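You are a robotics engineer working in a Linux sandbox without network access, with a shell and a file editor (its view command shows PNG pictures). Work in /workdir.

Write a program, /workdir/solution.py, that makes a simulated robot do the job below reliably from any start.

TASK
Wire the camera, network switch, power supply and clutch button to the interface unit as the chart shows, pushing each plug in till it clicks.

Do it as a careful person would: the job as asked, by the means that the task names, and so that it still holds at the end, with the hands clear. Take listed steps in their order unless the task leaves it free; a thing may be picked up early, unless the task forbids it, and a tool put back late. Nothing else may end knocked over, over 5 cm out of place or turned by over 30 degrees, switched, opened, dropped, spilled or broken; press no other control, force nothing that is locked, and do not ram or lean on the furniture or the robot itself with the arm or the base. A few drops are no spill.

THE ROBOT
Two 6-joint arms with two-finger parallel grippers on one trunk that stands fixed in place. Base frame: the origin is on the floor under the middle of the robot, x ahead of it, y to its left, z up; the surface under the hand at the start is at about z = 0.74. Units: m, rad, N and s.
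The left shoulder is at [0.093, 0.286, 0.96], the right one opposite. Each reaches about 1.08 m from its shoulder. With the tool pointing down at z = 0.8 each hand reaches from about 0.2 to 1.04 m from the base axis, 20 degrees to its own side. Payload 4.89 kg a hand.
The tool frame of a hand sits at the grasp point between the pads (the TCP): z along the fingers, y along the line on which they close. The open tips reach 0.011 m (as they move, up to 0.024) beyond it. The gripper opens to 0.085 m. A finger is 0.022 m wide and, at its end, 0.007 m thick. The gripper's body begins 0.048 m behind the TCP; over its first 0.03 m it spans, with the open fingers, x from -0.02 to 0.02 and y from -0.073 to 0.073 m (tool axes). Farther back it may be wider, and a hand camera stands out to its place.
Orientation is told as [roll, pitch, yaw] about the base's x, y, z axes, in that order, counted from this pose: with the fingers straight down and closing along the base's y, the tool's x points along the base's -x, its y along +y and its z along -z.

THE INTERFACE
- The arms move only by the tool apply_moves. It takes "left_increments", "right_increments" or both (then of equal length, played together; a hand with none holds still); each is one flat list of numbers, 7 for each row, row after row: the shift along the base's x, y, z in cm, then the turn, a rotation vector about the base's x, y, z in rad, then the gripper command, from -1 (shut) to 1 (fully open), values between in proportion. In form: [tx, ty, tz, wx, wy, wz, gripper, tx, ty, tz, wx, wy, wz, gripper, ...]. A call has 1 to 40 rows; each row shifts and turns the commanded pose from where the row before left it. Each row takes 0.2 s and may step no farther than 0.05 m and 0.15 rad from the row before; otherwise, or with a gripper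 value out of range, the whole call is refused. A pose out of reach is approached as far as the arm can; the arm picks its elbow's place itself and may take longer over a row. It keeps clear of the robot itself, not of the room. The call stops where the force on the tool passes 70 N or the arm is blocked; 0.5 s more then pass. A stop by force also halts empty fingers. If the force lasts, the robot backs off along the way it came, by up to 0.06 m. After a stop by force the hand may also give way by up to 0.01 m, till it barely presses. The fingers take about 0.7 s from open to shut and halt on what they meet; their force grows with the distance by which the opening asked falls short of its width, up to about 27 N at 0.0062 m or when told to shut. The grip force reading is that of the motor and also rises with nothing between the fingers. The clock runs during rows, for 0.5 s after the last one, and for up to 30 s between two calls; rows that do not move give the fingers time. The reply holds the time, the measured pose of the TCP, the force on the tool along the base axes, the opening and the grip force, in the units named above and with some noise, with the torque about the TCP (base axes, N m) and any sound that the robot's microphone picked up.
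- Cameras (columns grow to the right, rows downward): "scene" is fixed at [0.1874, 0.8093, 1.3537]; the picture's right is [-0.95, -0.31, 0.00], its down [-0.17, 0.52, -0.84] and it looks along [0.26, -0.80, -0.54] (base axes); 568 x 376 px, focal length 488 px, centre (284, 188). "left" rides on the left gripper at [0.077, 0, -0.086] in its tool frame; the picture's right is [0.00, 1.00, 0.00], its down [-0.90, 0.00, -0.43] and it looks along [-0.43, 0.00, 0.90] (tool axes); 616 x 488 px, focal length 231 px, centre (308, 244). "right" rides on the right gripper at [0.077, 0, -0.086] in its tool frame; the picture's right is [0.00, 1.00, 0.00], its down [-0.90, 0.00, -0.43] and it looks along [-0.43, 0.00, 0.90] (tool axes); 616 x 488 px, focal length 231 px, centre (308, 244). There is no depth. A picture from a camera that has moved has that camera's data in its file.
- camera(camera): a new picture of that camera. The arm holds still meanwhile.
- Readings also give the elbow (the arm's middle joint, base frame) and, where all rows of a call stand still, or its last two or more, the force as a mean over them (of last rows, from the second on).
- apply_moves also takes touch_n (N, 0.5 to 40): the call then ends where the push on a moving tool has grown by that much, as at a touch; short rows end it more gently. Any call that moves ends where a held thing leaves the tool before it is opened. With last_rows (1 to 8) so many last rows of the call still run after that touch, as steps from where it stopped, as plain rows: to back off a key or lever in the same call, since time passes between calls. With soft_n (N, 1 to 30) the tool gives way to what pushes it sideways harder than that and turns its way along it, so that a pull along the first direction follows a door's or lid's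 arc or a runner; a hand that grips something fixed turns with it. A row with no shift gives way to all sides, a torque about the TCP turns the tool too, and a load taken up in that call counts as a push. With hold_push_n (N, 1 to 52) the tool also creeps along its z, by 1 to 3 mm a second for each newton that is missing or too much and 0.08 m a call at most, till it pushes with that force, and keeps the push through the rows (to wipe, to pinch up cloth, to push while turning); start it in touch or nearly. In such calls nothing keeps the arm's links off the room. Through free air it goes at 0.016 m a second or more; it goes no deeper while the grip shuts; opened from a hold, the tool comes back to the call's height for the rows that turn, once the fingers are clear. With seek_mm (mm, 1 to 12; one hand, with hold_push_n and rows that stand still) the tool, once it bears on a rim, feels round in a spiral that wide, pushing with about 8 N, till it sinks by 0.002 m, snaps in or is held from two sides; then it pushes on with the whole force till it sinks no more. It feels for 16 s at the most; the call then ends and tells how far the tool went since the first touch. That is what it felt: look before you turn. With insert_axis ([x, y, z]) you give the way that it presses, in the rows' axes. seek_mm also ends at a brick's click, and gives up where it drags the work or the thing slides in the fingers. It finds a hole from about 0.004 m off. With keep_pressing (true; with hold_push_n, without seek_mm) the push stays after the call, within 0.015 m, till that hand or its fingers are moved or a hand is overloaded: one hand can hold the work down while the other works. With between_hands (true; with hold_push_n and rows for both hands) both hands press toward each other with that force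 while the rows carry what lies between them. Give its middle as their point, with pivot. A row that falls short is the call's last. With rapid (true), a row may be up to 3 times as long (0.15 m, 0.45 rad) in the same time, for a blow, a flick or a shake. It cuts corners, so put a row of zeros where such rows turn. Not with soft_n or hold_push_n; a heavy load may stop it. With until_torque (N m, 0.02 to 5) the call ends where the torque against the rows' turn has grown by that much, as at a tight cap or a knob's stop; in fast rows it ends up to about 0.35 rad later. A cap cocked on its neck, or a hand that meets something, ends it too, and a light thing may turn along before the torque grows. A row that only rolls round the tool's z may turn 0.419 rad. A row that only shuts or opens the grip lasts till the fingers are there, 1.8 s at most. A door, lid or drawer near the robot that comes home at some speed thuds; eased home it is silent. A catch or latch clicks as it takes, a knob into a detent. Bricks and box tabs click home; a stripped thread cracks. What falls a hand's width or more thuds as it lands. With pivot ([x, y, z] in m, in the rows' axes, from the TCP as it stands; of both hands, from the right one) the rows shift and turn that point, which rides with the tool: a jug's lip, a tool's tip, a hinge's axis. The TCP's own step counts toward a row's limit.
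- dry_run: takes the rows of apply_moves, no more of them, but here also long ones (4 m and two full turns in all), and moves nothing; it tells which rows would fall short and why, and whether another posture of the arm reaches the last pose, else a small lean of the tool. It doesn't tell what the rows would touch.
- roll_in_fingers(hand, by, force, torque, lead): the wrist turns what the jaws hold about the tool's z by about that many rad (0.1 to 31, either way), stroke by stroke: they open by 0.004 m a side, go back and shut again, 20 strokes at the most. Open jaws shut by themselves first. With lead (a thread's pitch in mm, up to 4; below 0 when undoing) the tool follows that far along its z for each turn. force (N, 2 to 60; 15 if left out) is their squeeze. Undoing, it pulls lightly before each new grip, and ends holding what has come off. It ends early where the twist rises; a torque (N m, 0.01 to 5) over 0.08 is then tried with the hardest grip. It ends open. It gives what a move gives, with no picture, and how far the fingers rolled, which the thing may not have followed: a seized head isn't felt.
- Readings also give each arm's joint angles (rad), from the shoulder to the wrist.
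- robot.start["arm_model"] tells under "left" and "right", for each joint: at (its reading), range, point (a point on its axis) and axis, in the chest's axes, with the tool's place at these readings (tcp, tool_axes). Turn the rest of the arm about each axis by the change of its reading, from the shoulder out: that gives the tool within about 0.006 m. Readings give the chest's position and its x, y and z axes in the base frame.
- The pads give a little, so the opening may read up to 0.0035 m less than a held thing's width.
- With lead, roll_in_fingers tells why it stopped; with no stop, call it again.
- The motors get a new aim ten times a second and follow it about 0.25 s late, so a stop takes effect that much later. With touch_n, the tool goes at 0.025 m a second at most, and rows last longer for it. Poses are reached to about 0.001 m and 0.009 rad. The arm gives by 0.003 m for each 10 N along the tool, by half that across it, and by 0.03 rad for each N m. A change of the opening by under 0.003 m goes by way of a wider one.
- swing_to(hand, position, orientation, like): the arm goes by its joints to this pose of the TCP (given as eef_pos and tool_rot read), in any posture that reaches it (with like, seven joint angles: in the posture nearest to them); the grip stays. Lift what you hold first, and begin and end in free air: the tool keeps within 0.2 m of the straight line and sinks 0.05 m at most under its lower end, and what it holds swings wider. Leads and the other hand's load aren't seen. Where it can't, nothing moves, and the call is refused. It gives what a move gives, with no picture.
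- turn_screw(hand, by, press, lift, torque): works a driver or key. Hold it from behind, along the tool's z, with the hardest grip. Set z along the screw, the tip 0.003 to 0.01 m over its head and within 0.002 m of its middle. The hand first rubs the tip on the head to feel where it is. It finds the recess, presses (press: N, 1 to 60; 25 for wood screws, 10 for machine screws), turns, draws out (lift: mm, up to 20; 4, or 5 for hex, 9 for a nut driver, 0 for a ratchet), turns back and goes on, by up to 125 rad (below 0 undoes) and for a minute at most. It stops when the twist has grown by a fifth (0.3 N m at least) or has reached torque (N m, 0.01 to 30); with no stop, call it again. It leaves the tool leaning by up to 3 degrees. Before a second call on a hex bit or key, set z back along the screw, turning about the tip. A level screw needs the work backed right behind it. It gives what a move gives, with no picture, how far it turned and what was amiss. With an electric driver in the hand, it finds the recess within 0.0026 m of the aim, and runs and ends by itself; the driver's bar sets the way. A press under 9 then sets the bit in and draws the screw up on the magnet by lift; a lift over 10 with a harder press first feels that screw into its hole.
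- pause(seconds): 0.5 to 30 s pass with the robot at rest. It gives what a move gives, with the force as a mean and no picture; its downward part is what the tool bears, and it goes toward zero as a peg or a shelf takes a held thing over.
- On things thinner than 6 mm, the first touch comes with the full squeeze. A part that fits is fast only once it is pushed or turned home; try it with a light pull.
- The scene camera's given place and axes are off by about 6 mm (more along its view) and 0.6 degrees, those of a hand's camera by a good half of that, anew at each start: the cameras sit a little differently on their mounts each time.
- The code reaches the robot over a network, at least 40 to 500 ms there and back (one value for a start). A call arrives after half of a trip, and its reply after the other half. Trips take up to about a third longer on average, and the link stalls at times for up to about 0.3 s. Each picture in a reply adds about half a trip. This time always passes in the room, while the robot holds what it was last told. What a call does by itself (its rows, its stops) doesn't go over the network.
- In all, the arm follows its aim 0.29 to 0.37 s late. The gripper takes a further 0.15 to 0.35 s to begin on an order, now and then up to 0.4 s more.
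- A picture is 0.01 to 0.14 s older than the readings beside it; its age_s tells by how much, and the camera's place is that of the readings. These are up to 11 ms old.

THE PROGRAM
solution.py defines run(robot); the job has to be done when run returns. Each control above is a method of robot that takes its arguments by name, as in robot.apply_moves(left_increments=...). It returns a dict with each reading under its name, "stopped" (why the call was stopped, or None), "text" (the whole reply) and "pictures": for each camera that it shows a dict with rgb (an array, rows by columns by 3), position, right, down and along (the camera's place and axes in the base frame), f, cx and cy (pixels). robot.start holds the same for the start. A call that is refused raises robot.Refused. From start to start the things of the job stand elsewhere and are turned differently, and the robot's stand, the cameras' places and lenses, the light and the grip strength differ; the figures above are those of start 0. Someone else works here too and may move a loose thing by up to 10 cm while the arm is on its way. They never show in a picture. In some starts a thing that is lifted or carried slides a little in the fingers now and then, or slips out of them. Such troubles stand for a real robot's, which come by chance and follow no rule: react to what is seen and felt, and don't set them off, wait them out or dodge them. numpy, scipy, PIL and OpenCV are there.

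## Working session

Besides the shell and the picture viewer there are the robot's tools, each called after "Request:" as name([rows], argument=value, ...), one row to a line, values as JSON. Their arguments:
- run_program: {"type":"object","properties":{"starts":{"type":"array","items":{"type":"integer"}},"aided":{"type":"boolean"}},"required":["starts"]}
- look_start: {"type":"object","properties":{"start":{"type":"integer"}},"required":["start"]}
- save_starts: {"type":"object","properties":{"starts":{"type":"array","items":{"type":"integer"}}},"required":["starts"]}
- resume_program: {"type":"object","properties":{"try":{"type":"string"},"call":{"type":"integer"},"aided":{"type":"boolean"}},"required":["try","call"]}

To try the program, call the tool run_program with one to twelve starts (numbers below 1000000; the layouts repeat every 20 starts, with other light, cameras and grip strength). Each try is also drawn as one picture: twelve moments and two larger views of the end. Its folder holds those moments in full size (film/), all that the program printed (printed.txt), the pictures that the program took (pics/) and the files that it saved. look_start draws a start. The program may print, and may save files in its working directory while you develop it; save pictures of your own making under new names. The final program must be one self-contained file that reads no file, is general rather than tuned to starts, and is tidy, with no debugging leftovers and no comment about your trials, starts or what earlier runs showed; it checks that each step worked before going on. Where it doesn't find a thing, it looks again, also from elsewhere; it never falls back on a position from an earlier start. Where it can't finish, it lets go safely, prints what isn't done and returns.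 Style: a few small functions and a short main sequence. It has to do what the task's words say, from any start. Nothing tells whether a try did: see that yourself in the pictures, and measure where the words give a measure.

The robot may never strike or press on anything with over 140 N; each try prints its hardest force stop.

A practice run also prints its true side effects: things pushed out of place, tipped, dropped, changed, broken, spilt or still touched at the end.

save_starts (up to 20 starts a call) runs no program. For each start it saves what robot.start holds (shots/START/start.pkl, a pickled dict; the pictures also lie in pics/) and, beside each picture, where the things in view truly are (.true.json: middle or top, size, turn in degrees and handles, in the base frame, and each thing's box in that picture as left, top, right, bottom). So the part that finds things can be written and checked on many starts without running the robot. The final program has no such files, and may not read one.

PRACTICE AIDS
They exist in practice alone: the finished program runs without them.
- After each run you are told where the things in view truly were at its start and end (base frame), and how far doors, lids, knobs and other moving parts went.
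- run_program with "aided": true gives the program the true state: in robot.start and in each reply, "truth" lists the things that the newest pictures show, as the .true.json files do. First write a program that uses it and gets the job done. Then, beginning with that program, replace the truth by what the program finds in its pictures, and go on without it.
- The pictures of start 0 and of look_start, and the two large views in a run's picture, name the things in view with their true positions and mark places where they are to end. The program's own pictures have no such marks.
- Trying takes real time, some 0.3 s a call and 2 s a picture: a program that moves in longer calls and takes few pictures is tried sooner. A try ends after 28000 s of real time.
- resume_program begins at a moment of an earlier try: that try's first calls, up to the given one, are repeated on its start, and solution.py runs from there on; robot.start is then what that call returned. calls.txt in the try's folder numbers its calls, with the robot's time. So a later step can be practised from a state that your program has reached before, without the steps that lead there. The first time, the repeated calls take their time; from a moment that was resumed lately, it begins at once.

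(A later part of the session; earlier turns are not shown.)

```bash
cd /workdir && cat src/d_hand.py src/z_debug.py build.sh
```

```text
# ---------------------------------------------------------------- hands

class Hand:
    """One arm. Its poses are asked for as a place and the angles (yaw, lean, roll) of `tool_axes`."""

    def __init__(self, robot, side):
        self.robot, self.side = robot, side
        self.mount, self.angles, self.heard, self.parked = np.zeros(6), np.zeros(3), set(), False
        self.read(robot.start)
        self.width = self.opening
        self.take_pose_as_aim()

    def read(self, reply):
        self.place = np.array(reply[self.side + "_eef_pos"])
        self.axes = Rotation.from_euler("xyz", reply[self.side + "_tool_rot"]).as_matrix() @ TOOL_DOWN
        self.pose = self.place, self.axes
        self.opening = reply[self.side + "_opening"]
        self.heard |= {word for word in ("snap", "pop") if word in str(reply.get("heard"))}

    def take_pose_as_aim(self):
        yaw, roll, pitch = Rotation.from_matrix(self.axes @ TOOL_DOWN).as_euler("ZXY")
        self.aim, self.angles = self.pose, np.array([self.angles[0] + wrap(yaw - self.angles[0]), -pitch, roll])

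    def rows(self, path, step, step_turn):
        """The rows that take the commanded pose through the path's places and angles."""
        (place, axes), angles, rows = self.aim, self.angles, []
        for goal, goal_angles in path:
            start, swing = place, np.subtract(goal_angles, angles)
            count = int(max(np.linalg.norm(goal - start) / step, abs(swing).sum() / step_turn)) + 1
            for share in np.arange(1, count + 1) / count:
                next_place, next_axes = start + share * (goal - start), tool_axes(*(angles + share * swing))
                rows.append([*(next_place - place) * 100, *Rotation.from_matrix(next_axes @ axes.T).as_rotvec()])
                place, axes = next_place, next_axes
            angles = angles + swing
        return rows

    def arguments(self, rows):
        grip = min(self.width / 0.0425 - 1, 1)
        return {self.side + "_increments": [float(value) for row in rows for value in (*row, grip)]}

    def reaches(self, *path):
        try:
            return "fall short" not in self.robot.dry_run(**self.arguments(self.rows(path, 0.3, 0.7)))["text"]
        except self.robot.Refused:
            return False

    def follow(self, path, step=0.04, rest=0, **options):
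        """Go through the poses and rest for some rows; tells whether the hand got to the end unstopped."""
        rows, self.parked = self.rows(path, step, min(0.11, 5 * step)) + [[0] * 6] * rest, False
        for first in range(0, len(rows), 40):
            reply = self.robot.apply_moves(**self.arguments(rows[first:first + 40]), **options)
            self.read(reply)
            if reply["stopped"] or "out of reach" in reply["text"] or "hold_push_n" in options:
                self.take_pose_as_aim()
                return False
        self.angles = np.array(path[-1][1], float)
        self.aim = path[-1][0], tool_axes(*self.angles)
        return True

    def move(self, place=None, angles=None, width=None, **options):
        self.width = self.width if width is None else width
        return self.follow([(self.aim[0] if place is None else place, self.angles if angles is None else angles)],
                           **options)

    def settle(self, place, angles, tolerance):
        """Go to the pose, then take out what the joints' friction leaves of the error."""
        for tries_left in range(6, -1, -1):
            if not self.move(place, angles, step=0.015):
                return False
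            error = place - self.place
            twist = Rotation.from_matrix(tool_axes(*angles) @ self.axes.T).as_rotvec()
            twist *= np.linalg.norm(twist) > 0.012
            if not tries_left or (np.linalg.norm(error) < tolerance and not twist.any()):
                return np.linalg.norm(error) < 0.004
            self.aim = place - 0.75 * error, turn(-twist) @ self.aim[1]

    def look(self):
        return View(self.robot.camera(camera=self.side)["pictures"][self.side], self.mount)

    def look_from(self, place, angles, width=None):
        self.move(place, angles, width, rest=2)
        return self.look()

    def let_go(self, width):
        """Open a little and draw the fingers back along themselves."""
        self.move(width=width, rest=1)
        self.move(self.place - 0.05 * self.axes[:, 2], step=0.015)
        self.rise()

    def rise(self):
        if self.place[2] < TRAVEL_Z - 0.01:
            self.move(np.array([self.place[0] - 0.01, self.place[1], TRAVEL_Z]))

    def park(self):
        if not self.parked:
            self.rise()
            self.move(np.array([0.42, 0.6 if self.side == "left" else -0.6, 1.05]), (0, 0, 0))
            self.parked = True


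class Grip:
    """A way to take hold at `pad`, a point on a plug's axis; the fingertips go `depth` below that point."""

    def __init__(self, pad, angles, width, depth=0.0065):
        self.pad, self.angles, self.width = pad, np.array(angles, float), width
        axes = tool_axes(*angles)
        lowest = abs(axes[2]) @ [FINGER_HALF, width / 2 + FINGER_THICK, FINGER_TIP]
        self.place = pad + axes[:, 2] * (lowest - depth) / axes[2, 2]
        self.pose = self.place, self.angles
        self.above = np.array([*self.place[:2], TRAVEL_Z]), self.angles

    def hand_points(self):
        """Points on the fingers, their linkage, the gripper's body and its camera."""
        back, half = np.arange(0, 0.2, 0.006), self.width / 2
        half_x = np.interp(back, [0.037, 0.055, 0.085, 0.09], [FINGER_HALF, 0.02, 0.02, 0.045])
        half_y = np.interp(back, [0.035, 0.047, 0.088], [half + FINGER_THICK, half + 0.032, 0.066])
        points = [np.stack([a * half_x, b * half_y, FINGER_TIP - back], 1)
                  for a in (-1, 0, 1) for b in np.linspace(-1, 1, 7)]
        points.append([(x, y, -0.072) for x in (0.06, 0.1) for y in (-0.025, 0, 0.025)])
        return self.place + np.concatenate(points) @ tool_axes(*self.angles).T

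    def take(self, hand):
        """Lower the open fingers, slowly at the end, and shut them; fails if they land on something."""
        up = -tool_axes(self.angles[0], 0, self.angles[2])[:, 2]
        if not hand.settle(self.place + 0.022 * up, self.angles, 0.0012):
            return False
        hand.follow([(self.place + height * up, self.angles) for height in np.arange(4, -1, -1) / 1000],
                    step=0.004, touch_n=4)
        if hand.place[2] - self.place[2] > 0.0045:
            return False
        hand.move(width=0, rest=1)
        return True


# ==== DEBUG
import time, pickle
np.set_printoptions(precision=4, suppress=True, linewidth=200)
_LOG = open('log.txt', 'w'); _T = {'t0': time.time(), 'n': 0, 'time': 0}
def log(*a):
    print(*a, file=_LOG, flush=True)
def check(tag, plug):
    ts = [t for t in (_T.get('truth') or []) if t['name'] == plug.colour + ' plug']
    mid = plug.front + plug.ahead * (PIN[plug.colour] - 0.04) / 2
    txt = f"  ?{tag} {plug.colour} at {np.round(mid,4)} yaw {np.degrees(plug.yaw):.0f} pitch {np.degrees(np.arcsin(plug.ahead[2])):.1f} m {plug.match:.2f}"
    if ts:
        t = min(ts, key=lambda t: np.linalg.norm(t['centre'] - mid))
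        txt += f" ERR {np.round((mid - t['centre']) @ turn(plug.yaw*Z) * 1000, 1)} yaw {(np.degrees(plug.yaw) - 90 - t['yaw'] + 180) % 360 - 180:.0f} true tilt {t.get('tilt')} z {t.get('foot_top_z')}"
    log(txt)
def state(bench):
    log('STATE', _T['n'], repr(dict(sockets={k: v.round(5).tolist() for k, v in bench.sockets.items()}, mounts={k: h.mount.round(5).tolist() for k, h in bench.hands.items()}, seated=bench.seated, parked={k: h.parked for k, h in bench.hands.items()})))
def snap():
    _T['robot'].camera(camera='scene')
def restore(robot, st):
    hands = {side: Hand(robot, side) for side in ("left", "right")}
    for k, h in hands.items():
        h.mount = np.array(st['mounts'][k]); h.parked = st['parked'][k]
    bench = Bench(hands, {k: np.array(v) for k, v in st['sockets'].items()}); bench.seated = set(st['seated'])
    return bench
class _Spy:
    def __init__(s, robot):
        s.robot = robot; s.Refused = robot.Refused
        s.start = robot.start if 'left_eef_pos' in robot.start else robot.pause(seconds=0.5)
    def __getattr__(s, name):
        def call(**kw):
            r = getattr(s.robot, name)(**kw); _T['n'] += 1
            if name == 'camera':
                t = r.get('truth'); _T['truth'] = t['things'] if isinstance(t, dict) else t
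                _T['pic'] = _T.get('pic', 0) + 1
                log(f"#{_T['n']} PIC{_T['pic']} {kw['camera']}")
            elif name == 'apply_moves':
                sd = 'left' if 'left_increments' in kw else 'right'
                opts = {k: v for k, v in kw.items() if 'increments' not in k}
                notes = [l[:110] for l in r['text'].split('\n') if l.startswith(('heard', 'stopped', 'the ', sd + ' hand'))]
                log(f"#{_T['n']} t{r['time_s']:.0f}/{time.time()-_T['t0']:.0f} {sd[0]} n{len(kw[sd+'_increments'])//7}", r[sd+'_eef_pos'], r[sd+'_tool_rot'], 'F', r.get(sd+'_mean force', r[sd+'_contact_force']), 'op', r[sd+'_opening'], opts or '', *notes)
            elif name == 'dry_run' and 'short' in r['text']:
                log(f"#{_T['n']} dry", r['text'][:100].replace('would fall short', ''))
            return r
        return call
_run = run
def run(robot):
    _T['robot'] = _Spy(robot)
    _run(_T['robot'])
#!/bin/bash
cd /workdir; cat src/[a-e]_*.py src/z_debug.py $1 > solution.py; python3 -c "import ast;ast.parse(open('solution.py').read())"
```

```bash
cd /workdir && sed -n 1,270p src/e_job.py
```

```text
# ---------------------------------------------------------------- the bench

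def view_row(hand, middle, sign):
    """Views of the unit from several sides, and of the devices on this hand's side of it."""
    poses = (((-0.09, 0, 0.09), (0, 0.5, 0)),
             ((-0.075, 0, 0.06), (0.6, 0.5, 0)),
             ((-0.075, 0, 0.06), (0, 0.55, 0.5)),
             ((-0.075, 0, 0.06), (-0.6, 0.5, 0)),
             ((-0.075, 0, 0.06), (0, 0.55, -0.5)),
             ((-0.055, sign * 0.052, 0.035), (0, 0.2, 0)),
             ((-0.06, sign * 0.2, 0.045), (0, 0.3, 0)),
             ((-0.06, sign * 0.325, 0.045), (0, 0.3, 0)),
             ((-0.1, sign * 0.25, 0.08), (0, 0.5, 0)))
    hand.move(middle + [-0.1, sign * 0.05, 0.16], (0, 0.5, 0))
    views = [(hand.side, hand.look_from(middle + offset, angles)) for offset, angles in poses]
    hand.park()
    return views


def locate_sockets(hands):
    """Find all eight sockets and calibrate both hand cameras on them; None if one can't be found."""
    hands["left"].park()
    looks = (hands["right"].look_from(np.array([x, y, 0.94]), (0, 0.5, 0))
             for x, y in ((0.45, -0.05), (0.4, 0.1), (0.5, -0.2), (0.36, -0.1), (0.5, 0.1)))
    sockets = next(filter(None, map(find_unit, looks)), None)
    if sockets is None:
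        return None
    middle, views, mounts = np.mean(list(sockets.values()), 0), [], {side: np.zeros(6) for side in hands}
    for shift in ((0, 0, 0), (-0.015, 0.03, 0.01)):
        views += view_row(hands["right"], middle + shift, -1) + view_row(hands["left"], middle + shift, 1)
        beside = [view for _, view in views if abs(view.place[1] - middle[1]) > 0.15]
        for _ in range(4):
            known = adjust(views, sockets, mounts)
            for colour in DEVICE:
                if (colour, "device") not in known:
                    sockets.update(find_device(beside, colour, sockets[colour, "unit"]))
        log(mounts, np.array(list(sockets.values())).T)
        if len(known) == 2 * len(DEVICE):
            for side, hand in hands.items():
                hand.mount = mounts[side]
            return sockets
    return None


class Bench:
    """The hands, the sockets, which of these hold their plug, and the spots that were tried in vain."""

    def __init__(self, hands, sockets):
        self.hands, self.sockets, self.seated, self.tried, self.overview = hands, sockets, set(), [], None
        self.face_x, self.middle_y = np.mean(list(sockets.values()), 0)[:2]

    def hands_for(self, y):
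        """Both hands in turn, first the one that is better placed for work at y; the other waits aside."""
        busy_left = self.hands["right"].parked - self.hands["left"].parked
        for side in ("left", "right") if y + 0.07 * busy_left > 0 else ("right", "left"):
            self.hands[OTHER[side]].park()
            yield self.hands[side]

    def look_from(self, place, angles):
        return next(self.hands_for(place[1])).look_from(np.array(place), angles, 0.085)

    def allows(self, grip):
        """Whether the grip is a new one and keeps the hand off the devices and the seated plugs."""
        x, y, z = grip.hand_points().T
        ahead, height = x - self.face_x, z - TABLE_Z
        post, button = (abs(y - self.sockets[colour, "device"][1]) < 0.045 for colour in ("blue", "green"))
        hits = (ahead > -0.004) & (height < np.select([post, button], [0.19, 0.097], 0.076))
        for key in self.seated:
            hits |= (ahead > -0.048) & (abs(y - self.sockets[key][1]) < 0.014) & (z < SOCKET_Z + 0.012)
        return not hits.any() and all(np.linalg.norm((grip.pad - spot) * [1, 1, 3]) > 0.008 for spot in self.tried)

    def toward(self, colour):
        """The side of the unit, 1 for left or -1 for right, on which this colour's device stands."""
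        return np.sign(self.sockets[colour, "device"][1] - self.middle_y)

    def open_spot(self, colour):
        """A place for this lead's plugs on the table, in the gap between the leads that run left and right."""
        return np.array([max(self.face_x - 0.18, 0.325), self.middle_y + 0.075 * self.toward(colour), TABLE_Z])

    def off_table(self, points, clear):
        """How far the points lie outside the safe part of the table, which ends `clear` before the devices."""
        x, y = points[:, 0] - self.face_x, points[:, 1] - self.middle_y
        return np.max([x + clear, -0.23 - x, abs(y) - 0.36, 0 * x], 0)

    def tethered(self, colour, places, slack):
        """The places, drawn in to where this much cable reaches from the lead's seated plug, if it has one."""
        for tail in [self.sockets[key] - TAIL * X for key in self.seated if key[0] == colour]:
            places = [tail + (place - tail) * min(slack / np.linalg.norm(place - tail), 1) for place in places]
        return places

    def loose_plugs(self, view, colour, centre, radius):
        plugs = find_plugs(view, colour, self.face_x, centre, radius)
        seated = [view.project(self.sockets[key] - BODY / 2 * X) for key in self.seated if key[0] == colour]
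        return [plug for plug in plugs if all(np.linalg.norm(view.project(plug.middle) - s) > 15 for s in seated)]


def search(bench, colour, count):
    """Look over the table for that many loose plugs."""
    plugs = []
    for x, y, z in ((-0.12, 0, 0.22), (-0.1, -0.2, 0.2), (-0.1, 0.2, 0.21), (-0.22, 0, 0.2)):
        view = bench.look_from((bench.face_x + x, bench.middle_y + y, TABLE_Z + z), (0, 0, 0))
        bench.overview = view if not y else bench.overview
        for plug in sorted(bench.loose_plugs(view, colour, view.place, 0.4), key=lambda p: -p.match):
            if all(np.linalg.norm(plug.middle - known.middle) > 0.015 for known in plugs):
                plugs.append(plug)
                check('survey', plug)
        if len(plugs) >= count:
            break
    return plugs[:count]


def suits_unit(bench, plug, plugs):
    """How well a plug suits the unit's socket: best if its lead bends toward the device, so that no loop forms."""
    bend = trace_cable(plug.view, plug, LENGTH[plug.colour] / 2 + 0.03)[-1][1] - plug.yaw
    aside = sum((other.middle - plug.middle) @ plug.axes[:, 1] for other in plugs)
    log('  bend', plug.middle, bend, aside)
    return bench.toward(plug.colour) * (np.clip(20 * aside, -1, 1) - bend)


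def buried(bench, plug):
    """Whether a lead that is already wired runs across this plug or its half of the cable."""
    cable = [plug.middle] + [point for point, _ in trace_cable(plug.view, plug, LENGTH[plug.colour] / 2)]
    wired = np.max([plug.view.masks[colour] * ((colour, "device") in bench.seated) for colour in DEVICE], 0)
    return (plug.view.sample(ndimage.maximum_filter(wired, 7), np.array([cable])) > 0.7).any()


def look_down_on(bench, plug):
    """The plug as it shows from straight above, or None."""
    x, y, _ = plug.middle
    near_post = x > bench.face_x - 0.12 and y > bench.sockets["blue", "device"][1] - 0.13
    view = bench.look_from((x + 0.055, y, TABLE_Z + (0.22 if near_post else 0.14)), (0, -0.2, 0))
    plugs = bench.loose_plugs(view, plug.colour, plug.middle, 0.05)
    return min(plugs, key=lambda p: np.linalg.norm(p.middle - plug.middle), default=None)


def windings(yaw):
    """The wrist can come to a heading that is nearly backward by either way round."""
    return [yaw] if abs(yaw) < 2.2 else [yaw, yaw - np.copysign(2 * np.pi, yaw)]


# ---------------------------------------------------------------- freeing a plug

def open_places(bench, plug, near):
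    """Middles and yaws for laying a plug down afresh, with scores: best is open table close to the pose `near`."""
    clutter = Clutter(bench.overview, plug.colour)
    own = cKDTree([plug.tip, plug.front, plug.middle] + [point for point, _ in trace_cable(plug.view, plug, 0.08)])
    things = cKDTree(np.concatenate([clutter.foreign, clutter.things[own.query(clutter.things)[0] > 0.018]]))
    x, y, yaws = (part.ravel() for part in np.meshgrid(
        bench.face_x - np.arange(0.1, 0.235, 0.01), bench.middle_y + np.arange(-0.3, 0.3, 0.01), np.linspace(-1.6, 1.6, 9)))
    middles = np.stack([x, y, np.full_like(x, plug.middle[2])], 1)
    room = np.min([things.query(middles + s * heading(yaws), distance_upper_bound=0.04)[0] for s in (-0.025, 0, 0.015)], 0)
    steps, fresh = middles - near.middle, cKDTree([plug.middle] + bench.tried).query(middles)[0] > 0.055
    seated = [key for key in bench.seated if key[0] == plug.colour]
    span = np.linalg.norm(middles - bench.sockets[seated[0] if seated else (plug.colour, "unit")], axis=1)
    scores = (np.minimum(room, 0.035) + 0.02 * fresh - 0.07 * np.linalg.norm(steps, axis=1) + 0.04 * steps @ near.ahead
              - 0.004 * abs(wrap(yaws - near.yaw)) - 0.03 * span - 0.3 * np.maximum(0.32 - x, 0)
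              - np.maximum(span - 0.6 * LENGTH[plug.colour], 0))
    return middles, yaws, scores


def pinches(bench, clutter, point, yaw, rolls=()):
    """The free grips on a cable that has this heading at this point."""
    tilts = [(0, 0), (0.35, 0), (-0.35, 0)] + [(0, roll) for roll in rolls]
    for (lean, roll), facing in product(tilts, sorted((wrap(yaw), wrap(yaw + np.pi)), key=abs)):
        grip = Grip(point, (facing, lean, roll), 0.018, depth=0.004)
        if point[0] > bench.face_x - 0.295 and bench.allows(grip) and not clutter.hinders(grip, 0.008, 0):
            yield grip


def shifts(bench, plug):
    """Ways to lift the plug by its cable and set it down in the open: each a grip and two paths for the hand."""
    clutter, (middles, yaws, scores) = Clutter(plug.view, plug.colour), open_places(bench, plug, plug)
    for k, (point, yaw) in list(enumerate(trace_cable(plug.view, plug, 0.17)))[::2]:
        loose = TAIL - BODY / 2 + 0.006 * k
        ends = (middles - loose * heading(yaws)) * [1, 1, 0] + point[2] * Z
        best = (scores - bench.off_table(ends, 0.06)).argmax()
        for grip in pinches(bench, clutter, point, yaw, () if k else (0.3, -0.3, 0.5, -0.5)):
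            end = Grip(ends[best], grip.angles + [wrap(yaws[best] - yaw), 0, 0], grip.width, depth=0)
            way, rise = heading(yaws[best]) * loose, (loose + 0.06) * Z
            path = [grip.place + rise, end.place + way + rise, end.place + 0.15 * way + (0.5 * loose + 0.01) * Z, end.place]
            path = bench.tethered(plug.colour, path, LENGTH[plug.colour] - loose - 0.11)
            if bench.allows(end):
                grip.note = k, middles[best], yaws[best]
                yield grip, list(zip(path, [grip.angles] + 3 * [end.angles])), []


def laying(top, way, length):
    """Places for a hand from which this length of lead hangs, to set it down and trail it off along `way`."""
    spot = np.array([*top[:2], TABLE_Z])
    return [spot + length * (np.sin(angle) * way + np.cos(angle) * Z) for angle in (0, 1.05, 1.4)]


def lifts(bench, plug):
    """Ways to lift a lead near its middle till it hangs free, and to lay it down with its plugs in the open."""
    half = LENGTH[plug.colour] / 2 - TAIL - PIN[plug.colour]
    spot = plug.middle - plug.ahead * half / 2
    for _ in range(2):
        view = bench.look_from((np.clip(spot[0], 0.33, bench.face_x - 0.12), spot[1], TABLE_Z + 0.22), (0, 0, 0))
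        cable = trace_cable(view, plug, half + 0.13)
        spot = cable[min(int(half / 0.006), len(cable) - 1)][0] + 0.05 * plug.ahead
    log('-- traced', len(cable), half / 0.006, spot)
    clutter, away = Clutter(view, plug.colour), -bench.toward(plug.colour) * Y
    spots = [(abs(0.006 * k - half), clutter.room(point), point, yaw) for k, (point, yaw) in enumerate(cable)][::2]
    spots = [spot for spot in spots if spot[0] < 0.13 and spot[1] > 0.022]
    for off, _, point, yaw in sorted(spots, key=lambda spot: spot[0] - 3 * min(spot[1], 0.045)):
        for grip in pinches(bench, clutter, point, yaw):
            hang = half + off + 0.075
            top = np.array([np.clip(point[0], 0.32, bench.face_x - 0.13), point[1], TABLE_Z + hang + 0.08])
            over = bench.open_spot(plug.colour) - 2 * off * away + (hang + 0.08) * Z
            grip.note = off
            yield grip, [(top, grip.angles)], [(place, (0, 0, 0)) for place in [over] + laying(over, away, hang)]


def reels(bench, key):
    """Ways to fetch a loose plug to open table by lifting the cable that runs to it from this socket."""
    colour, socket = key[0], bench.sockets[key]
    view = bench.look_from((bench.face_x - 0.13, socket[1], TABLE_Z + 0.24), (0, 0, 0))
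    cable = trace_cable(view, fit_plug([view], Plug(colour, socket, np.eye(3)), SEATED), LENGTH[colour] - 0.16)
    clutter, away = Clutter(view, colour), -bench.toward(colour) * Y
    spot = np.array([bench.open_spot(colour)[0], socket[1], TABLE_Z])
    log('-- traced from socket', len(cable), cable[-1])
    for k in range(len(cable) - 1, 25, -2):
        (point, yaw), slack = cable[k], 0.006 * k - 0.025
        loose = LENGTH[colour] - slack - 0.08
        height = min(loose + 0.05, 0.9 * slack + 0.04)
        top = spot + np.sqrt(max(loose ** 2 - height ** 2, 0)) * heading(yaw) + height * Z
        top[0] = min(top[0], bench.face_x)
        path = bench.tethered(colour, [top] + laying(spot, away, loose)[1:], slack)
        for grip in pinches(bench, clutter, point, yaw):
            grip.note = k
            yield grip, [(place, grip.angles) for place in path], []


def move_lead(bench, ways):
    """Pinch the cable and take it along the first of the ways that a hand can go; tells whether that worked."""
    ways = list(islice(ways, 40))
    for hand in bench.hands_for(np.mean([ways[0][0].pad[1], ways[0][1][-1][0][1]])) if ways else ():
        for grip, pulling, lowering in ways:
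            if hand.reaches(grip.above, grip.pose, *pulling, *lowering):
                log('-- drag', hand.side, grip.pad, grip.angles, len(pulling), len(lowering), getattr(grip, 'note', ''))
                hand.move(*grip.above, grip.width)
                moved = grip.take(hand) and hand.opening > 0.0005 and pull(hand, grip, pulling, lowering)
                log('-- moved', moved)
                snap()
                bench.tried += [grip.pad, hand.place]
                hand.let_go(grip.width)
                return moved
    log('-- no way', len(ways))
    return False


def pull(hand, grip, pulling, lowering):
    """Take the pinched cable along both paths; where it snags on the first, bring it back to the table."""
    hand.move(hand.place + 0.018 * Z, step=0.01)
    hand.follow(pulling, step=0.005, touch_n=4)
    moved = np.linalg.norm(hand.place - pulling[-1][0]) < 0.02 and (not lowering or hand.follow(lowering, step=0.015))
    if not moved and hand.place[2] > TABLE_Z + 0.1:
        hand.move(grip.place + 0.04 * Z, grip.angles, step=0.015)
    return moved


# ---------------------------------------------------------------- plugging in

HELD = np.array([0.002, 0.0005, 0.002, 0.01, 0.15, 0.02])
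SEATED = np.array([0.004, 0.001, 0.0003, 0.01, 0.01, 0.03])


def body_grip(plug, lean, yaw=0.0, roll=0.0, gap=0.011):
```

```bash
cd /workdir && sed -n 271,520p src/e_job.py
```

```text
    """The grip on a plug's body; of the wrist's windings it takes the one nearest to `yaw`."""
    pad, angles = plug.front - plug.ahead * PAD_BACK, (yaw + wrap(plug.yaw - yaw), lean, roll)
    return Grip(pad, angles, WIDTH[plug.colour] + gap, depth=min(pad[2] - TABLE_Z - 0.0005, 0.01))


def least_lean(key):
    """The hand must lean at least this much at a socket to keep off what stands over it."""
    return 0.25 if key == ("blue", "device") else -0.15


def free_grips(bench, plug, key):
    """The grips on a plug's body that are free and fit for this socket; the hand rolls no more than it has to."""
    clutter, width = Clutter(plug.view, plug.colour), WIDTH[plug.colour]
    options = list(product((0.011, 0.006), windings(plug.yaw), (0.1, 0.32, 0.45)))
    for roll in (0, 0.12, -0.12, 0.2, -0.2):
        grips = [body_grip(plug, lean, yaw, roll, gap) for gap, yaw, lean in options if lean > least_lean(key)]
        grips = [grip for grip in grips if bench.allows(grip) and not clutter.hinders(grip, width, PAD_BACK + 0.002)]
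        if grips:
            return grips
    return []


def choose_grip(bench, plug, key):
    """A hand and a free grip with which it reaches both the plug and the socket, or None."""
    grips, socket = free_grips(bench, plug, key), Plug(plug.colour, bench.sockets[key], np.eye(3))
    log('   grips', len(grips))
    for hand in bench.hands_for((plug.middle[1] + socket.front[1]) / 2) if grips else ():
        for grip in grips:
            seat = body_grip(socket, grip.angles[1])
            if hand.reaches(grip.above, grip.pose, grip.above, seat.above, seat.pose):
                return hand, grip
    return None


def holds_squarely(hand, plug):
    return abs(hand.opening - WIDTH[plug.colour]) < 0.0018


def regrip(bench, hand, plug, grip):
    """Roll the hand round a flat plug that its cable has tipped onto a corner, till the fingers meet its sides."""
    for roll in (0.5, -0.5, 0.75, -0.75):
        rolled = body_grip(plug, grip.angles[1], grip.angles[0], roll)
        if not holds_squarely(hand, plug) and bench.allows(rolled) and hand.reaches(rolled.pose, rolled.above):
            hand.move(width=rolled.width, rest=1)
            rolled.take(hand)
            log('-- regrip', roll, hand.opening)


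def pick(bench, hand, plug, grip):
    """Shut the fingers on the plug; gives it as it sits in the tool's frame, or None if it isn't held squarely."""
    hand.move(*grip.above, grip.width)
    seen = fit_plug([hand.look_from(grip.place + 0.05 * Z, grip.angles)], plug, LYING)
    check('close', seen)
    bench.tried.append(grip.pad)
    if seen.match < 0.4 or np.linalg.norm(seen.middle - plug.middle) > 0.007:
        return None
    seen, (yaw, lean, roll) = seen if seen.match > 0.6 else plug, grip.angles
    grip = body_grip(seen, lean, yaw, roll, grip.width - WIDTH[plug.colour])
    if grip.take(hand) and THICK < WIDTH[plug.colour] < hand.opening - 0.0018:
        log('-- corner', hand.opening)
        seen = seen.shifted(np.array([-0.002, 0, 0.0035, 0, 0, 0]))
        regrip(bench, hand, seen, grip)
    if not holds_squarely(hand, plug):
        return None
    axes = hand.axes @ tool_axes(0, lean, 0).T
    held = Plug(plug.colour, seen.front - axes[:, 1] * ((seen.front - hand.place) @ axes[:, 1]), axes)
    return held.carried(hand.pose, (np.zeros(3), np.eye(3)))


def carry(hand, goal, angles, height):
    """Lift the plug, and take it at this height over the table to above the goal."""
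    start, end = (np.array([*place[:2], TABLE_Z + height]) for place in (hand.place, goal))
    risen = 0.75 * start + 0.25 * end, 0.75 * hand.angles + 0.25 * np.array(angles)
    return hand.move(hand.place + 0.03 * Z, step=0.01) and hand.follow([risen, (end, angles)], step=0.025)


def as_held(hand, held):
    """The plug's tip in the tool's frame and the droop of its nose, as the camera shows them; None if it slid far."""
    expected = held.carried((np.zeros(3), np.eye(3)), hand.pose)
    view = hand.look()
    seen = fit_plug([view], expected, HELD)
    check('carried', expected)
    check('fit', seen)
    droop = np.arcsin(expected.ahead[2]) - np.arcsin(seen.ahead[2])
    log('slip', (seen.tip - expected.tip), droop)
    if seen.match < 0.7 or np.linalg.norm(seen.tip - expected.tip) > 0.012 or abs(droop) > 0.4:
        return None
    if abs(droop) > (0.07 if WIDTH[held.colour] == THICK else 0.15):
        return (seen.tip - hand.place) @ hand.axes, 1.3 * droop
    sight = unit(expected.middle - view.place)
    slip = np.cross(sight, np.cross(seen.middle - expected.middle, sight))
    return held.tip + slip @ hand.axes * (np.linalg.norm(slip) > 0.002), 0


def push_home(hand, key, socket, touch):
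    """Push on from `touch`, where the tip meets the socket; feel for the hole, and tilt a plug that jams in it."""
    hand.heard.discard("snap")
    hand.move(touch + 0.006 * X, step=0.002, touch_n=6)
    if hand.place[0] - touch[0] > 0.003 and "snap" not in hand.heard:
        hand.move(touch + (PIN[key[0]] + 0.009) * X, step=0.002, touch_n=17)
    if "snap" not in hand.heard:
        hand.move(rest=3, hold_push_n=18, seek_mm=5, insert_axis=[1, 0, 0])
    log('depth', hand.place - touch, hand.heard)
    for tilt in (0.1, 0.1, 0.1, -0.4):
        if "snap" in hand.heard or hand.place[0] - touch[0] < 0.003:
            break
        tilt = max(tilt, least_lean(key) - hand.angles[1])
        hand.move(socket + turn(-tilt * Y) @ (hand.place - socket), hand.angles + [0, tilt, 0], step=0.005)
        hand.move(hand.place + 0.012 * X, step=0.002, touch_n=15)
        log('depth tilted', tilt, hand.place - touch, hand.heard)
    return "snap" in hand.heard


def insert(hand, held, key, socket):
    """Come down before the socket, check how the plug sits and push it in level; tells whether it clicked."""
    if not hand.move(socket - hand.axes @ held.tip - 0.03 * X - 0.008 * Z, step=0.02) or hand.opening < THICK - 0.003:
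        return False
    sitting = as_held(hand, held)
    if sitting is None:
        return False
    angles = 0, np.clip(hand.angles[1] + sitting[1], least_lean(key), 0.65), 0
    touch = socket - tool_axes(*angles) @ sitting[0]
    return hand.settle(touch - 0.005 * X, angles, 0.0008) and push_home(hand, key, socket, touch)


def lay_down(bench, hand, plug, grip, key):
    """Lay the plug on open table before its socket, where its cable lies slack, or else where it was taken from."""
    hand.move(hand.place - 0.025 * X * (hand.place[2] < TRAVEL_Z), step=0.01)
    hand.rise()
    if hand.opening > 0.002:
        middles, yaws, scores = open_places(bench, plug, Plug(plug.colour, bench.sockets[key] - 0.1 * X, np.eye(3)))
        places = [Plug(plug.colour, middles[k] + heading(yaws[k]) * BODY / 2, turn(yaws[k] * Z))
                  for k in np.argsort(-scores)[:150:30]]
        ways = [body_grip(lying, grip.angles[1]) for lying in places]
        grip = next((way for way in ways if bench.allows(way) and hand.reaches(way.above, way.pose)), grip)
        log('-- lay down', grip.pad, grip.angles)
        hand.move(*grip.above, step=0.025)
        hand.move(grip.place + 0.03 * Z, step=0.025)
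        hand.move(grip.place + 0.001 * Z, step=0.004, touch_n=4)
    hand.let_go(grip.width)


def plug_in(bench, hand, grip, plug, key):
    """Take the plug to its socket and push it in; one that stood on its edge or won't go in is laid down there."""
    socket, angles = bench.sockets[key], (0, grip.angles[1], 0)
    height = 0.2 if any(colour == plug.colour for colour, _ in bench.seated) else 0.1
    held = pick(bench, hand, plug, grip)
    tipped = WIDTH[plug.colour] > THICK and not hand.width and THICK - 0.001 < hand.opening < 0.0232
    log('-- tipped' * bool(tipped and not held), hand.opening)
    if not held and not tipped:
        hand.let_go(grip.width)
    elif carry(hand, socket - 0.065 * X, angles, height) and held and insert(hand, held, key, socket):
        bench.seated.add(key)
        bench.tried.clear()
        hand.let_go(grip.width)
    else:
        lay_down(bench, hand, plug, grip, key)


def work_on(bench, plug, key):
    """Plug this end in, or else draw it clear; tells whether either could be tried."""
    plug = look_down_on(bench, plug)
    if plug is None:
        return False
    check('above', plug)
    choice = choose_grip(bench, plug, key)
    log('=====', key, 'BLOCKED' if choice is None else (choice[0].side, choice[1].angles))
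    if choice is None:
        return move_lead(bench, shifts(bench, plug))
    plug_in(bench, *choice, plug, key)
    return True


def wire(bench, colour):
    """Plug in both ends of a lead, after lifting it out from under the leads that are wired."""
    lifted = False
    for _ in range(ATTEMPTS):
        keys = [(colour, end) for end in ("unit", "device") if (colour, end) not in bench.seated]
        if not keys:
            return
        state(bench)
        found = search(bench, colour, len(keys))
        plugs = sorted(found, key=lambda plug: -suits_unit(bench, plug, found))
        log('===== found', colour, len(plugs), 'of', len(keys))
        if len(keys) == 2 and not lifted and any(buried(bench, plug) for plug in plugs):
            lifted = any(move_lead(bench, lifts(bench, plug)) for plug in plugs)
            if lifted:
                continue
        if not any(work_on(bench, plug, key) for plug, key in zip(plugs, keys)):
            seated = [key for key in bench.seated if key[0] == colour]
            ways = [reels(bench, key) for key in seated] or [lifts(bench, plug) for plug in plugs]
            any(move_lead(bench, way) for way in ways)


def press_in(bench, plug, key):
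    """Push a plug that has crept out of its socket home again."""
    hand, grip = next(bench.hands_for(plug.middle[1])), body_grip(plug, 0.32)
    log('-- reseat', key)
    hand.move(*grip.above, grip.width)
    if grip.take(hand):
        push_home(hand, key, bench.sockets[key], hand.place + bench.sockets[key] - plug.tip)
    hand.let_go(grip.width)


def inspect(bench):
    """Look at the seated plugs, strike off those that are gone, and press in loose ones; tells whether all sit."""
    loose = []
    for y in bench.middle_y + np.array([-0.25, 0, 0.25]):
        view = bench.look_from((bench.face_x + 0.03, y, TABLE_Z + 0.235), (0, -0.2, 0))
        for key in [key for key in bench.seated if abs(bench.sockets[key][1] - y) < 0.125]:
            seen = fit_plug([view], Plug(key[0], bench.sockets[key], np.eye(3)), SEATED)
            log('inspect', key, round(seen.match, 2), (seen.front - bench.sockets[key]) * 1000)
            if seen.match < 0.6:
                bench.seated.remove(key)
            elif seen.front[0] < bench.sockets[key][0] - 0.004:
                loose.append((seen, key))
    for plug, key in loose:
        press_in(bench, plug, key)
    return len(bench.seated) == len(bench.sockets) and not loose


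ATTEMPTS = 10


def wire_all(bench):
    """Wire every lead, the inner one of each side first; gives the sockets that are left without a plug."""
    for _ in range(3):
        for colour in DEVICE:
            wire(bench, colour)
        if inspect(bench):
            break
    return set(bench.sockets) - bench.seated


def run(robot):
    hands = {side: Hand(robot, side) for side in OTHER}
    sockets = locate_sockets(hands)
    empty = wire_all(Bench(hands, sockets)) if sockets else ()
    for hand in hands.values():
        hand.park()
    if not sockets:
        print("Not done: the sockets could not be found, so nothing is wired.")
    for colour, end in empty:
        print(f"Not done: the {colour} lead is not plugged into the {'interface unit' if end == 'unit' else DEVICE[colour]}.")
```

```bash
cd /workdir && ls; cat tools/ev.sh; ls tries 2>/dev/null | tail -15; tools/ev.sh 025_start52 | head -60
```

```text
build.sh
exp
pics
runs
shots
solution.py
src
src_v012
src_v015
src_v017
src_v018
src_v021
src_v025
start0
tools
v
#!/bin/bash
# events of a run
grep -E "=====|^-- |^depth|^inspect|PIC|left the tool|pop|out of reach|!!" runs/$1/log.txt | awk '/PIC/{p=$2; next} {print p, substr($0,1,115)}' | sed -e 's/array//g' -e 's/  */ /g' | sed -n "${2:-1},${3:-400}p"
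PIC20 ===== found yellow 2 of 2
PIC21 ===== ('yellow', 'unit') ('left', ([ 2.1135, 0.1 , -0.2 ]))
PIC22 #58 t109/136 l n4 [0.5065, -0.0723, 0.7993] [-0.2, -0.095, 2.122] F [0.3, 0.1, -0.6] op 0.0 stopped in row 4 (left
PIC23 ===== found yellow 2 of 2
PIC24 ===== ('yellow', 'unit') BLOCKED
PIC24 -- drag left [ 0.5222 -0.0928 0.743 ] [-1.0525 0. 0.3 ] 4 0 (0, ([0.4151, 0.0794, 0.747 ]), np.float6
PIC24 -- moved True
PIC26 ===== found yellow 2 of 2
PIC27 ===== ('yellow', 'unit') ('left', ([2.3475, 0.1 , 0. ]))
PIC29 depth [0.0114 0.0005 0.0009] {'snap'}
PIC30 ===== found yellow 1 of 1
PIC31 ===== ('yellow', 'device') ('left', ([-3.3576, 0.1 , 0. ]))
PIC33 depth [0.013 0.0003 0.0003] {'snap'}
PIC34 ===== found blue 2 of 2
PIC35 ===== ('blue', 'unit') ('left', ([2.0122, 0.1 , 0. ]))
PIC37 depth [0.0092 0.0009 0.0007] {'snap'}
PIC38 ===== found blue 1 of 1
PIC39 ===== ('blue', 'device') ('left', ([1.8532, 0.32 , 0. ]))
PIC41 depth [0.0086 0.0026 0.0013] {'snap'}
PIC42 ===== found red 2 of 2
PIC44 -- traced 55 33.75 [0.4246 0.3735 0.743 ]
PIC44 -- drag left [0.4088 0.4243 0.743 ] [-0.3162 0. 0. ] 1 4 0.0015000000000000013
PIC44 -- moved True
PIC46 ===== found red 2 of 2
PIC47 ===== ('red', 'unit') ('left', ([-1.6031, 0.1 , 0. ]))
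PIC49 depth [ 0.0106 -0. -0.0002] {'snap'}
PIC50 ===== found red 1 of 1
PIC51 ===== ('red', 'device') ('right', ([-1.4168, 0.1 , 0. ]))
PIC53 depth [ 0.009 0.0006 -0.0005] {'snap'}
PIC54 ===== found green 2 of 2
PIC56 -- traced 65 43.5 [0.5002 0.2811 0.743 ]
PIC56 -- drag left [0.4991 0.3431 0.743 ] [-0.6373 0.35 0. ] 1 4 0.015000000000000013
PIC56 -- moved True
PIC58 ===== found green 2 of 2
PIC59 ===== ('green', 'unit') ('left', ([-1.799, 0.1 , 0. ]))
PIC61 depth [ 0.0145 0.0002 -0.0001] {'snap'}
PIC62 ===== found green 1 of 1
PIC63 ===== ('green', 'device') ('right', ([-1.8079, 0.1 , 0. ]))
PIC65 depth [ 0.0135 0.0007 -0.001 ] {'snap'}
PIC66 inspect ('green', 'device') 0.88 [ 0.327 0.388 -0.0054]
PIC66 inspect ('red', 'device') 0.89 [0.2229 0.3107 0.0075]
PIC67 inspect ('yellow', 'unit') 0.89 [-0.1968 0.1749 0.0071]
PIC67 inspect ('green', 'unit') 0.86 [1.3694 0.1456 0.0006]
PIC67 inspect ('red', 'unit') 0.88 [ 1.0685 0.2655 -0.0028]
PIC67 inspect ('blue', 'unit') 0.89 [0.4303 0.8121 0.0114]
PIC68 inspect ('yellow', 'device') 0.71 [-1.1131 -1.2411 0.0391]
PIC68 inspect ('blue', 'device') 0.88 [-1.1057 0.5975 0.0072]
```

```bash
cd /workdir && grep -E "^#(5[3-9]|6[0-2]) " runs/025_start52/log.txt | cut -c1-260; echo; grep -E "^#(19|2[0-3]) " runs/025_start46/log.txt | cut -c1-260; echo; tools/ev.sh 025_start51 8 40; ls runs/025_start52 | head -20; cat runs/025_start52/printed.txt
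```

```text
#53 PIC22 left
#54 t102/130 l n2 [0.501, -0.0769, 0.7895] [-0.2, -0.095, 2.122] F [-0.2, 0.4, 0.0] op 0.0296 
#55 t103/131 l n1 [0.5022, -0.0762, 0.7908] [-0.2, -0.095, 2.122] F [0.6, 0.5, 0.3] op 0.0296 
#56 t106/132 l n9 [0.506, -0.0729, 0.7692] [-0.2, -0.095, 2.122] F [-1.1, 0.0, 0.6] op 0.0296 {'touch_n': 4}
#57 t107/134 l n2 [0.506, -0.0729, 0.7693] [-0.2, -0.095, 2.122] F [0.11, 0.02, 0.35] op 0.0191 
#58 t109/136 l n4 [0.5065, -0.0723, 0.7993] [-0.2, -0.095, 2.122] F [0.3, 0.1, -0.6] op 0.0  stopped in row 4 (left hand): the held thing left the tool; the commanded pose is now the measured one
#59 t111/137 l n3 [0.4816, -0.072, 0.7991] [-0.201, -0.092, 2.122] F [0.8, 0.3, 0.1] op 0.0 
#60 t112/138 l n3 [0.4715, -0.0724, 0.9003] [-0.201, -0.092, 2.122] F [-0.5, -0.2, -0.3] op 0.0 
#61 t114/140 l n2 [0.4717, -0.0725, 0.9002] [-0.201, -0.094, 2.122] F [0.04, -0.01, 0.19] op 0.0288 
#62 t115/140 l n4 [0.4653, -0.0819, 0.9493] [-0.201, -0.092, 2.122] F [0.6, 0.3, -0.1] op 0.0288 

#19 t37/41 r n6 [0.4525, -0.42, 0.8241] [0.002, -0.298, 0.0] F [-0.05, -0.82, -0.08] op 0.0851 
#20 PIC9 right
#21 t39/43 r n5 [0.4205, -0.362, 0.8538] [-0.002, -0.452, -0.002] F [0.1, 0.6, -0.8] op 0.0851  right hand out of reach, approached as far as the arm can: row 3 (row 3: the arm would meet the robot's body; 
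#22 PIC10 right
#23 t41/46 r n2 [0.4119, -0.3621, 0.9003] [0.0, -0.452, -0.003] F [-0.3, -0.4, 0.0] op 0.0851 

PIC30 -- traced 66 44.333333333333336 [0.606 0.0027 0.743 ]
PIC30 -- no way 0
PIC32 -- traced 66 44.333333333333336 [0.5984 0.0991 0.743 ]
PIC32 -- no way 0
PIC33 ===== ('blue', 'unit') ('left', ([-2.0725, 0.1 , 0. ]))
PIC35 depth [ 0.0043 -0.0009 0.0033] set()
PIC35 depth tilted 0.1 [ 0.0027 -0.0007 0.0006] set()
PIC35 -- lay down [ 0.5621 -0.0598 0.747 ] [0. 0.1 0. ]
PIC36 ===== found blue 2 of 2
PIC38 -- traced 66 44.333333333333336 [0.681 0.0425 0.743 ]
PIC38 -- no way 0
PIC40 -- traced 66 44.333333333333336 [ 0.6166 -0.0118 0.743 ]
PIC40 -- no way 0
PIC41 ===== ('blue', 'unit') ('left', ([-0.1758, 0.1 , 0. ]))
PIC42 -- corner 0.0222
PIC42 -- regrip 0.5 0.0185
PIC43 depth [0.0104 0.0006 0.0015] {'snap'}
PIC44 ===== found blue 1 of 1
PIC45 ===== ('blue', 'device') ('left', ([-2.4393, 0.32 , 0. ]))
PIC47 depth [0.0085 0.0002 0.0019] {'snap'}
PIC48 ===== found red 2 of 2
PIC50 -- traced 55 33.75 [0.4314 0.1918 0.743 ]
PIC50 -- drag left [0.4122 0.2417 0.743 ] [-0.2977 0. 0. ] 1 4 0.0015000000000000013
PIC50 -- moved True
PIC52 ===== found red 2 of 2
PIC53 ===== ('red', 'unit') ('left', ([-1.7478, 0.1 , 0. ]))
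PIC55 depth [ 0.0115 -0.0001 -0.0008] {'snap'}
PIC56 ===== found red 1 of 1
PIC57 ===== ('red', 'device') ('right', ([-1.6203, 0.1 , 0. ]))
PIC59 depth [ 0.0095 -0.0004 -0.0001] {'snap'}
PIC60 ===== found green 2 of 2
PIC62 -- traced 65 43.5 [0.4986 0.2536 0.743 ]
PIC62 -- drag left [0.4959 0.2997 0.743 ] [0.6904 0. 0. ] 1 4 0.0030000000000000027
calls.txt
film
film.png
log.txt
pics
printed.txt
solution.py
```

```bash
cd /workdir && cat tools/pmm.py; cat tools/brief.py; cat tools/ed.py; nproc; free -g
```

```text
"""python3 tools/pmm.py RUN cols scale start:pic ... -> v/a.png"""
import sys
sys.path.insert(0, '/workdir')
from tools.pm import pics
from PIL import Image, ImageDraw
run, cols, scale = sys.argv[1], int(sys.argv[2]), float(sys.argv[3]); ims = []
for a in sys.argv[4:]:
    s, n = a.split(':'); im = Image.open(pics(f'{run}_start{s}')[int(n.rstrip('ct')) - 1]).convert('RGB')
    im = im.crop((154, 170, 462, 414) if n.endswith('c') else (100, 40, 516, 370) if n.endswith('t') else (0, 0, *im.size))
    im = im.resize((int(616 * scale), int(488 * scale)), Image.LANCZOS); ImageDraw.Draw(im).text((4, 4), a, fill=(255, 255, 255)); ims.append(im)
w, h = ims[0].size
out = Image.new('RGB', (w * min(cols, len(ims)), h * ((len(ims) + cols - 1) // cols)))
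for k, im in enumerate(ims): out.paste(im, (w * (k % cols), h * (k // cols)))
out.save('/workdir/v/a.png')
"""one line per colour: B blocked, P pick, ok/x insertion, t tilt, d drag, L lift, R reel, ! failed"""
import sys, re, glob
for d in sorted(glob.glob(f'/workdir/runs/{sys.argv[1]}_start*'), key=lambda d: int(d.split('start')[1])):
    out, pic, col, kind = [], 0, None, 'd'
    for l in open(d + '/log.txt'):
        m = re.search(r'PIC(\d+)', l)
        if m: pic = m.group(1)
        if l.startswith('===== found'):
            w = l.split(); kind = 'd'
            if w[2] != col: col = w[2]; out.append('|' + col[0].upper() + ':')
            if w[3] != w[5]: out.append(f'lost{pic}')
        elif l.startswith('====='): out.append(('B' if 'BLOCKED' in l else 'Pr' if re.search(r'0\.(2|12) *\]', l) else 'P') + ('u' if 'unit' in l else 'd') + pic); kind = 'd'
        elif l.startswith('-- traced'): kind = 'R' if 'socket' in l else 'L'
        elif l.startswith('-- moved'): out.append(kind + ('' if 'True' in l else '!'))
        elif l.startswith('-- no way'): out.append(kind + '0')
        elif l.startswith('-- tipped'): out.append('TIP' + l.split()[-1][3:])
        elif l.startswith('-- corner'): out.append('COR' + l.split()[-1][3:])
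        elif l.startswith('-- regrip'): out.append('rg' + l.split()[2] + ':' + l.split()[-1][3:])
        elif l.startswith('-- reseat'): out.append('RESEAT')
        elif l.startswith('depth'): out.append(('t' if 'tilted' in l else '') + ('ok' if 'snap' in l else 'x'))
        elif l.startswith('#') and ('left the' in l or 'stopped in' in l and 'touch_n' not in l and 'hold_push' not in l): out.append('STOP' + l.split()[0])
        elif l.startswith('#') and 'pop' in l: out.append('POP' + l.split()[0])
        elif l.startswith('#') and 'out of reach' in l: out.append('OOR' + l.split()[0])
        elif l.startswith('inspect') and float(l.split(')')[1].split()[0]) < 0.7: out.append('low' + l.split(')')[1].split()[0])
    print(d.split('start')[1], ' '.join(out))
def sub(path, old, new):
    path = '/workdir/src/' + path + '.py'
    s = open(path).read(); assert s.count(old) == 1, (path, old[:60], s.count(old)); open(path, 'w').write(s.replace(old, new))
def between(path, a, b, new):
    path = '/workdir/src/' + path + '.py'
    s = open(path).read(); i = s.index(a); j = s.index(b, i) if b else len(s); open(path, 'w').write(s[:i] + new + s[j:])
A, B, C, D, J = 'a_head', 'b_sockets', 'c_plugs', 'd_hand', 'e_job'
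2
               total        used        free      shared  buff/cache   available
Mem:               3           0           3           0           0           3
Swap:              0           0           0
```

```bash
cd /workdir && grep -h "^inspect" runs/0{17,18,21,24,25}_start*/log.txt | python3 -c "
import sys,re,numpy as np
rows=[]
for l in sys.stdin:
    m=re.match(r\"inspect \('(\w+)', '(\w+)'\) ([\d.]+) \[(.*)\]\",l); rows.append((m[1],m[2],float(m[3]),*map(float,m[4].split())))
print(len(rows))
for r in sorted(rows,key=lambda r:r[2])[:14]: print(r)
print()
for r in sorted(rows,key=lambda r:r[3])[:10]: print(r)
"; grep -ho "heard[^|]*" runs/0{17,18,21,24,25}_start*/log.txt | cut -c1-70 | sed 's/[0-9.]\+/N/g' | sort | uniq -c | sort -rn | head -20; python3 -c "import pyflakes; print('pyflakes')"; head -5 runs/025_start52/calls.txt | cut -c1-250
```

```text
440
('yellow', 'device', 0.27, -16.4091, 2.8389, -0.0657)
('yellow', 'device', 0.71, -1.1131, -1.2411, 0.0391)
('blue', 'device', 0.73, -1.9813, -2.2002, -0.0636)
('blue', 'device', 0.82, -0.2359, -0.2434, -0.0212)
('blue', 'device', 0.83, -0.6392, 0.144, -0.0009)
('blue', 'device', 0.83, 0.8726, 0.1745, 0.0105)
('yellow', 'unit', 0.83, -0.4625, 0.0674, -0.007)
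('blue', 'device', 0.83, -0.2254, 0.293, 0.0012)
('blue', 'device', 0.84, 1.1283, 0.3068, 0.0017)
('green', 'device', 0.84, 1.2295, 0.1906, 0.0055)
('blue', 'device', 0.84, 0.8522, 1.0156, 0.0057)
('yellow', 'unit', 0.84, -0.1695, 0.6052, 0.0168)
('blue', 'device', 0.84, 0.8034, 0.5717, -0.0047)
('blue', 'device', 0.84, 0.421, 0.7024, 0.0054)

('yellow', 'device', 0.27, -16.4091, 2.8389, -0.0657)
('yellow', 'unit', 0.85, -2.1941, -1.4569, -0.0364)
('blue', 'device', 0.73, -1.9813, -2.2002, -0.0636)
('yellow', 'device', 0.9, -1.9486, 0.144, -0.0017)
('yellow', 'device', 0.89, -1.6464, -0.2556, 0.008)
('yellow', 'device', 0.89, -1.5185, -0.923, 0.0198)
('yellow', 'unit', 0.87, -1.5061, -0.4602, -0.0104)
('yellow', 'device', 0.9, -1.4518, -0.0684, 0.0035)
('yellow', 'device', 0.89, -1.429, -0.2221, 0.0109)
('yellow', 'device', 0.9, -1.4271, -0.1395, 0.0032)
    144 heard: snap stopped in row N (right hand): the force on the tool chang
     92 heard: snap stopped in row N (left hand): the force on the tool change
     79 heard: snap stopped in row N (left hand): it sank and bears again, or 
     75 heard: snap stopped in row N (right hand): it sank and bears again, or
     11 heard: snap
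      4 heard: snap stopped in row N (right hand): the force on the tool chan
      1 heard: pop
1 2.4 s apply_moves
2 4.6 s apply_moves
3 4.8 s camera
4 11.6 s apply_moves
5 13.4 s apply_movesTraceback (most recent call last):
  File "<string>", line 1, in <module>
    import pyflakes; print('pyflakes')
    ^^^^^^^^^^^^^^^
ModuleNotFoundError: No module named 'pyflakes'
```

View /workdir/start0/pics/000_scene.png

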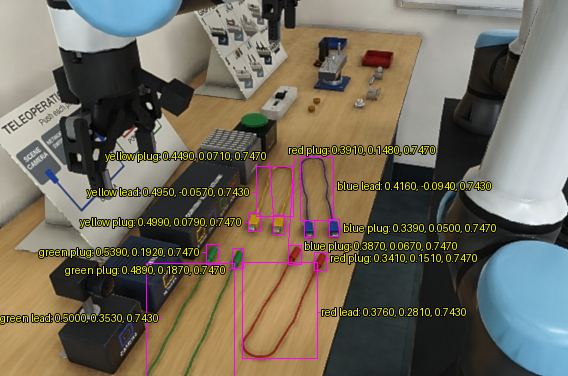

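```bash
cd /workdir && grep -l "0.73 \[-1.98" runs/0*/log.txt; python3 tools/pmm.py 025 2 1.2 52:68 52:67
```

```text
runs/024_start19/log.txt
```

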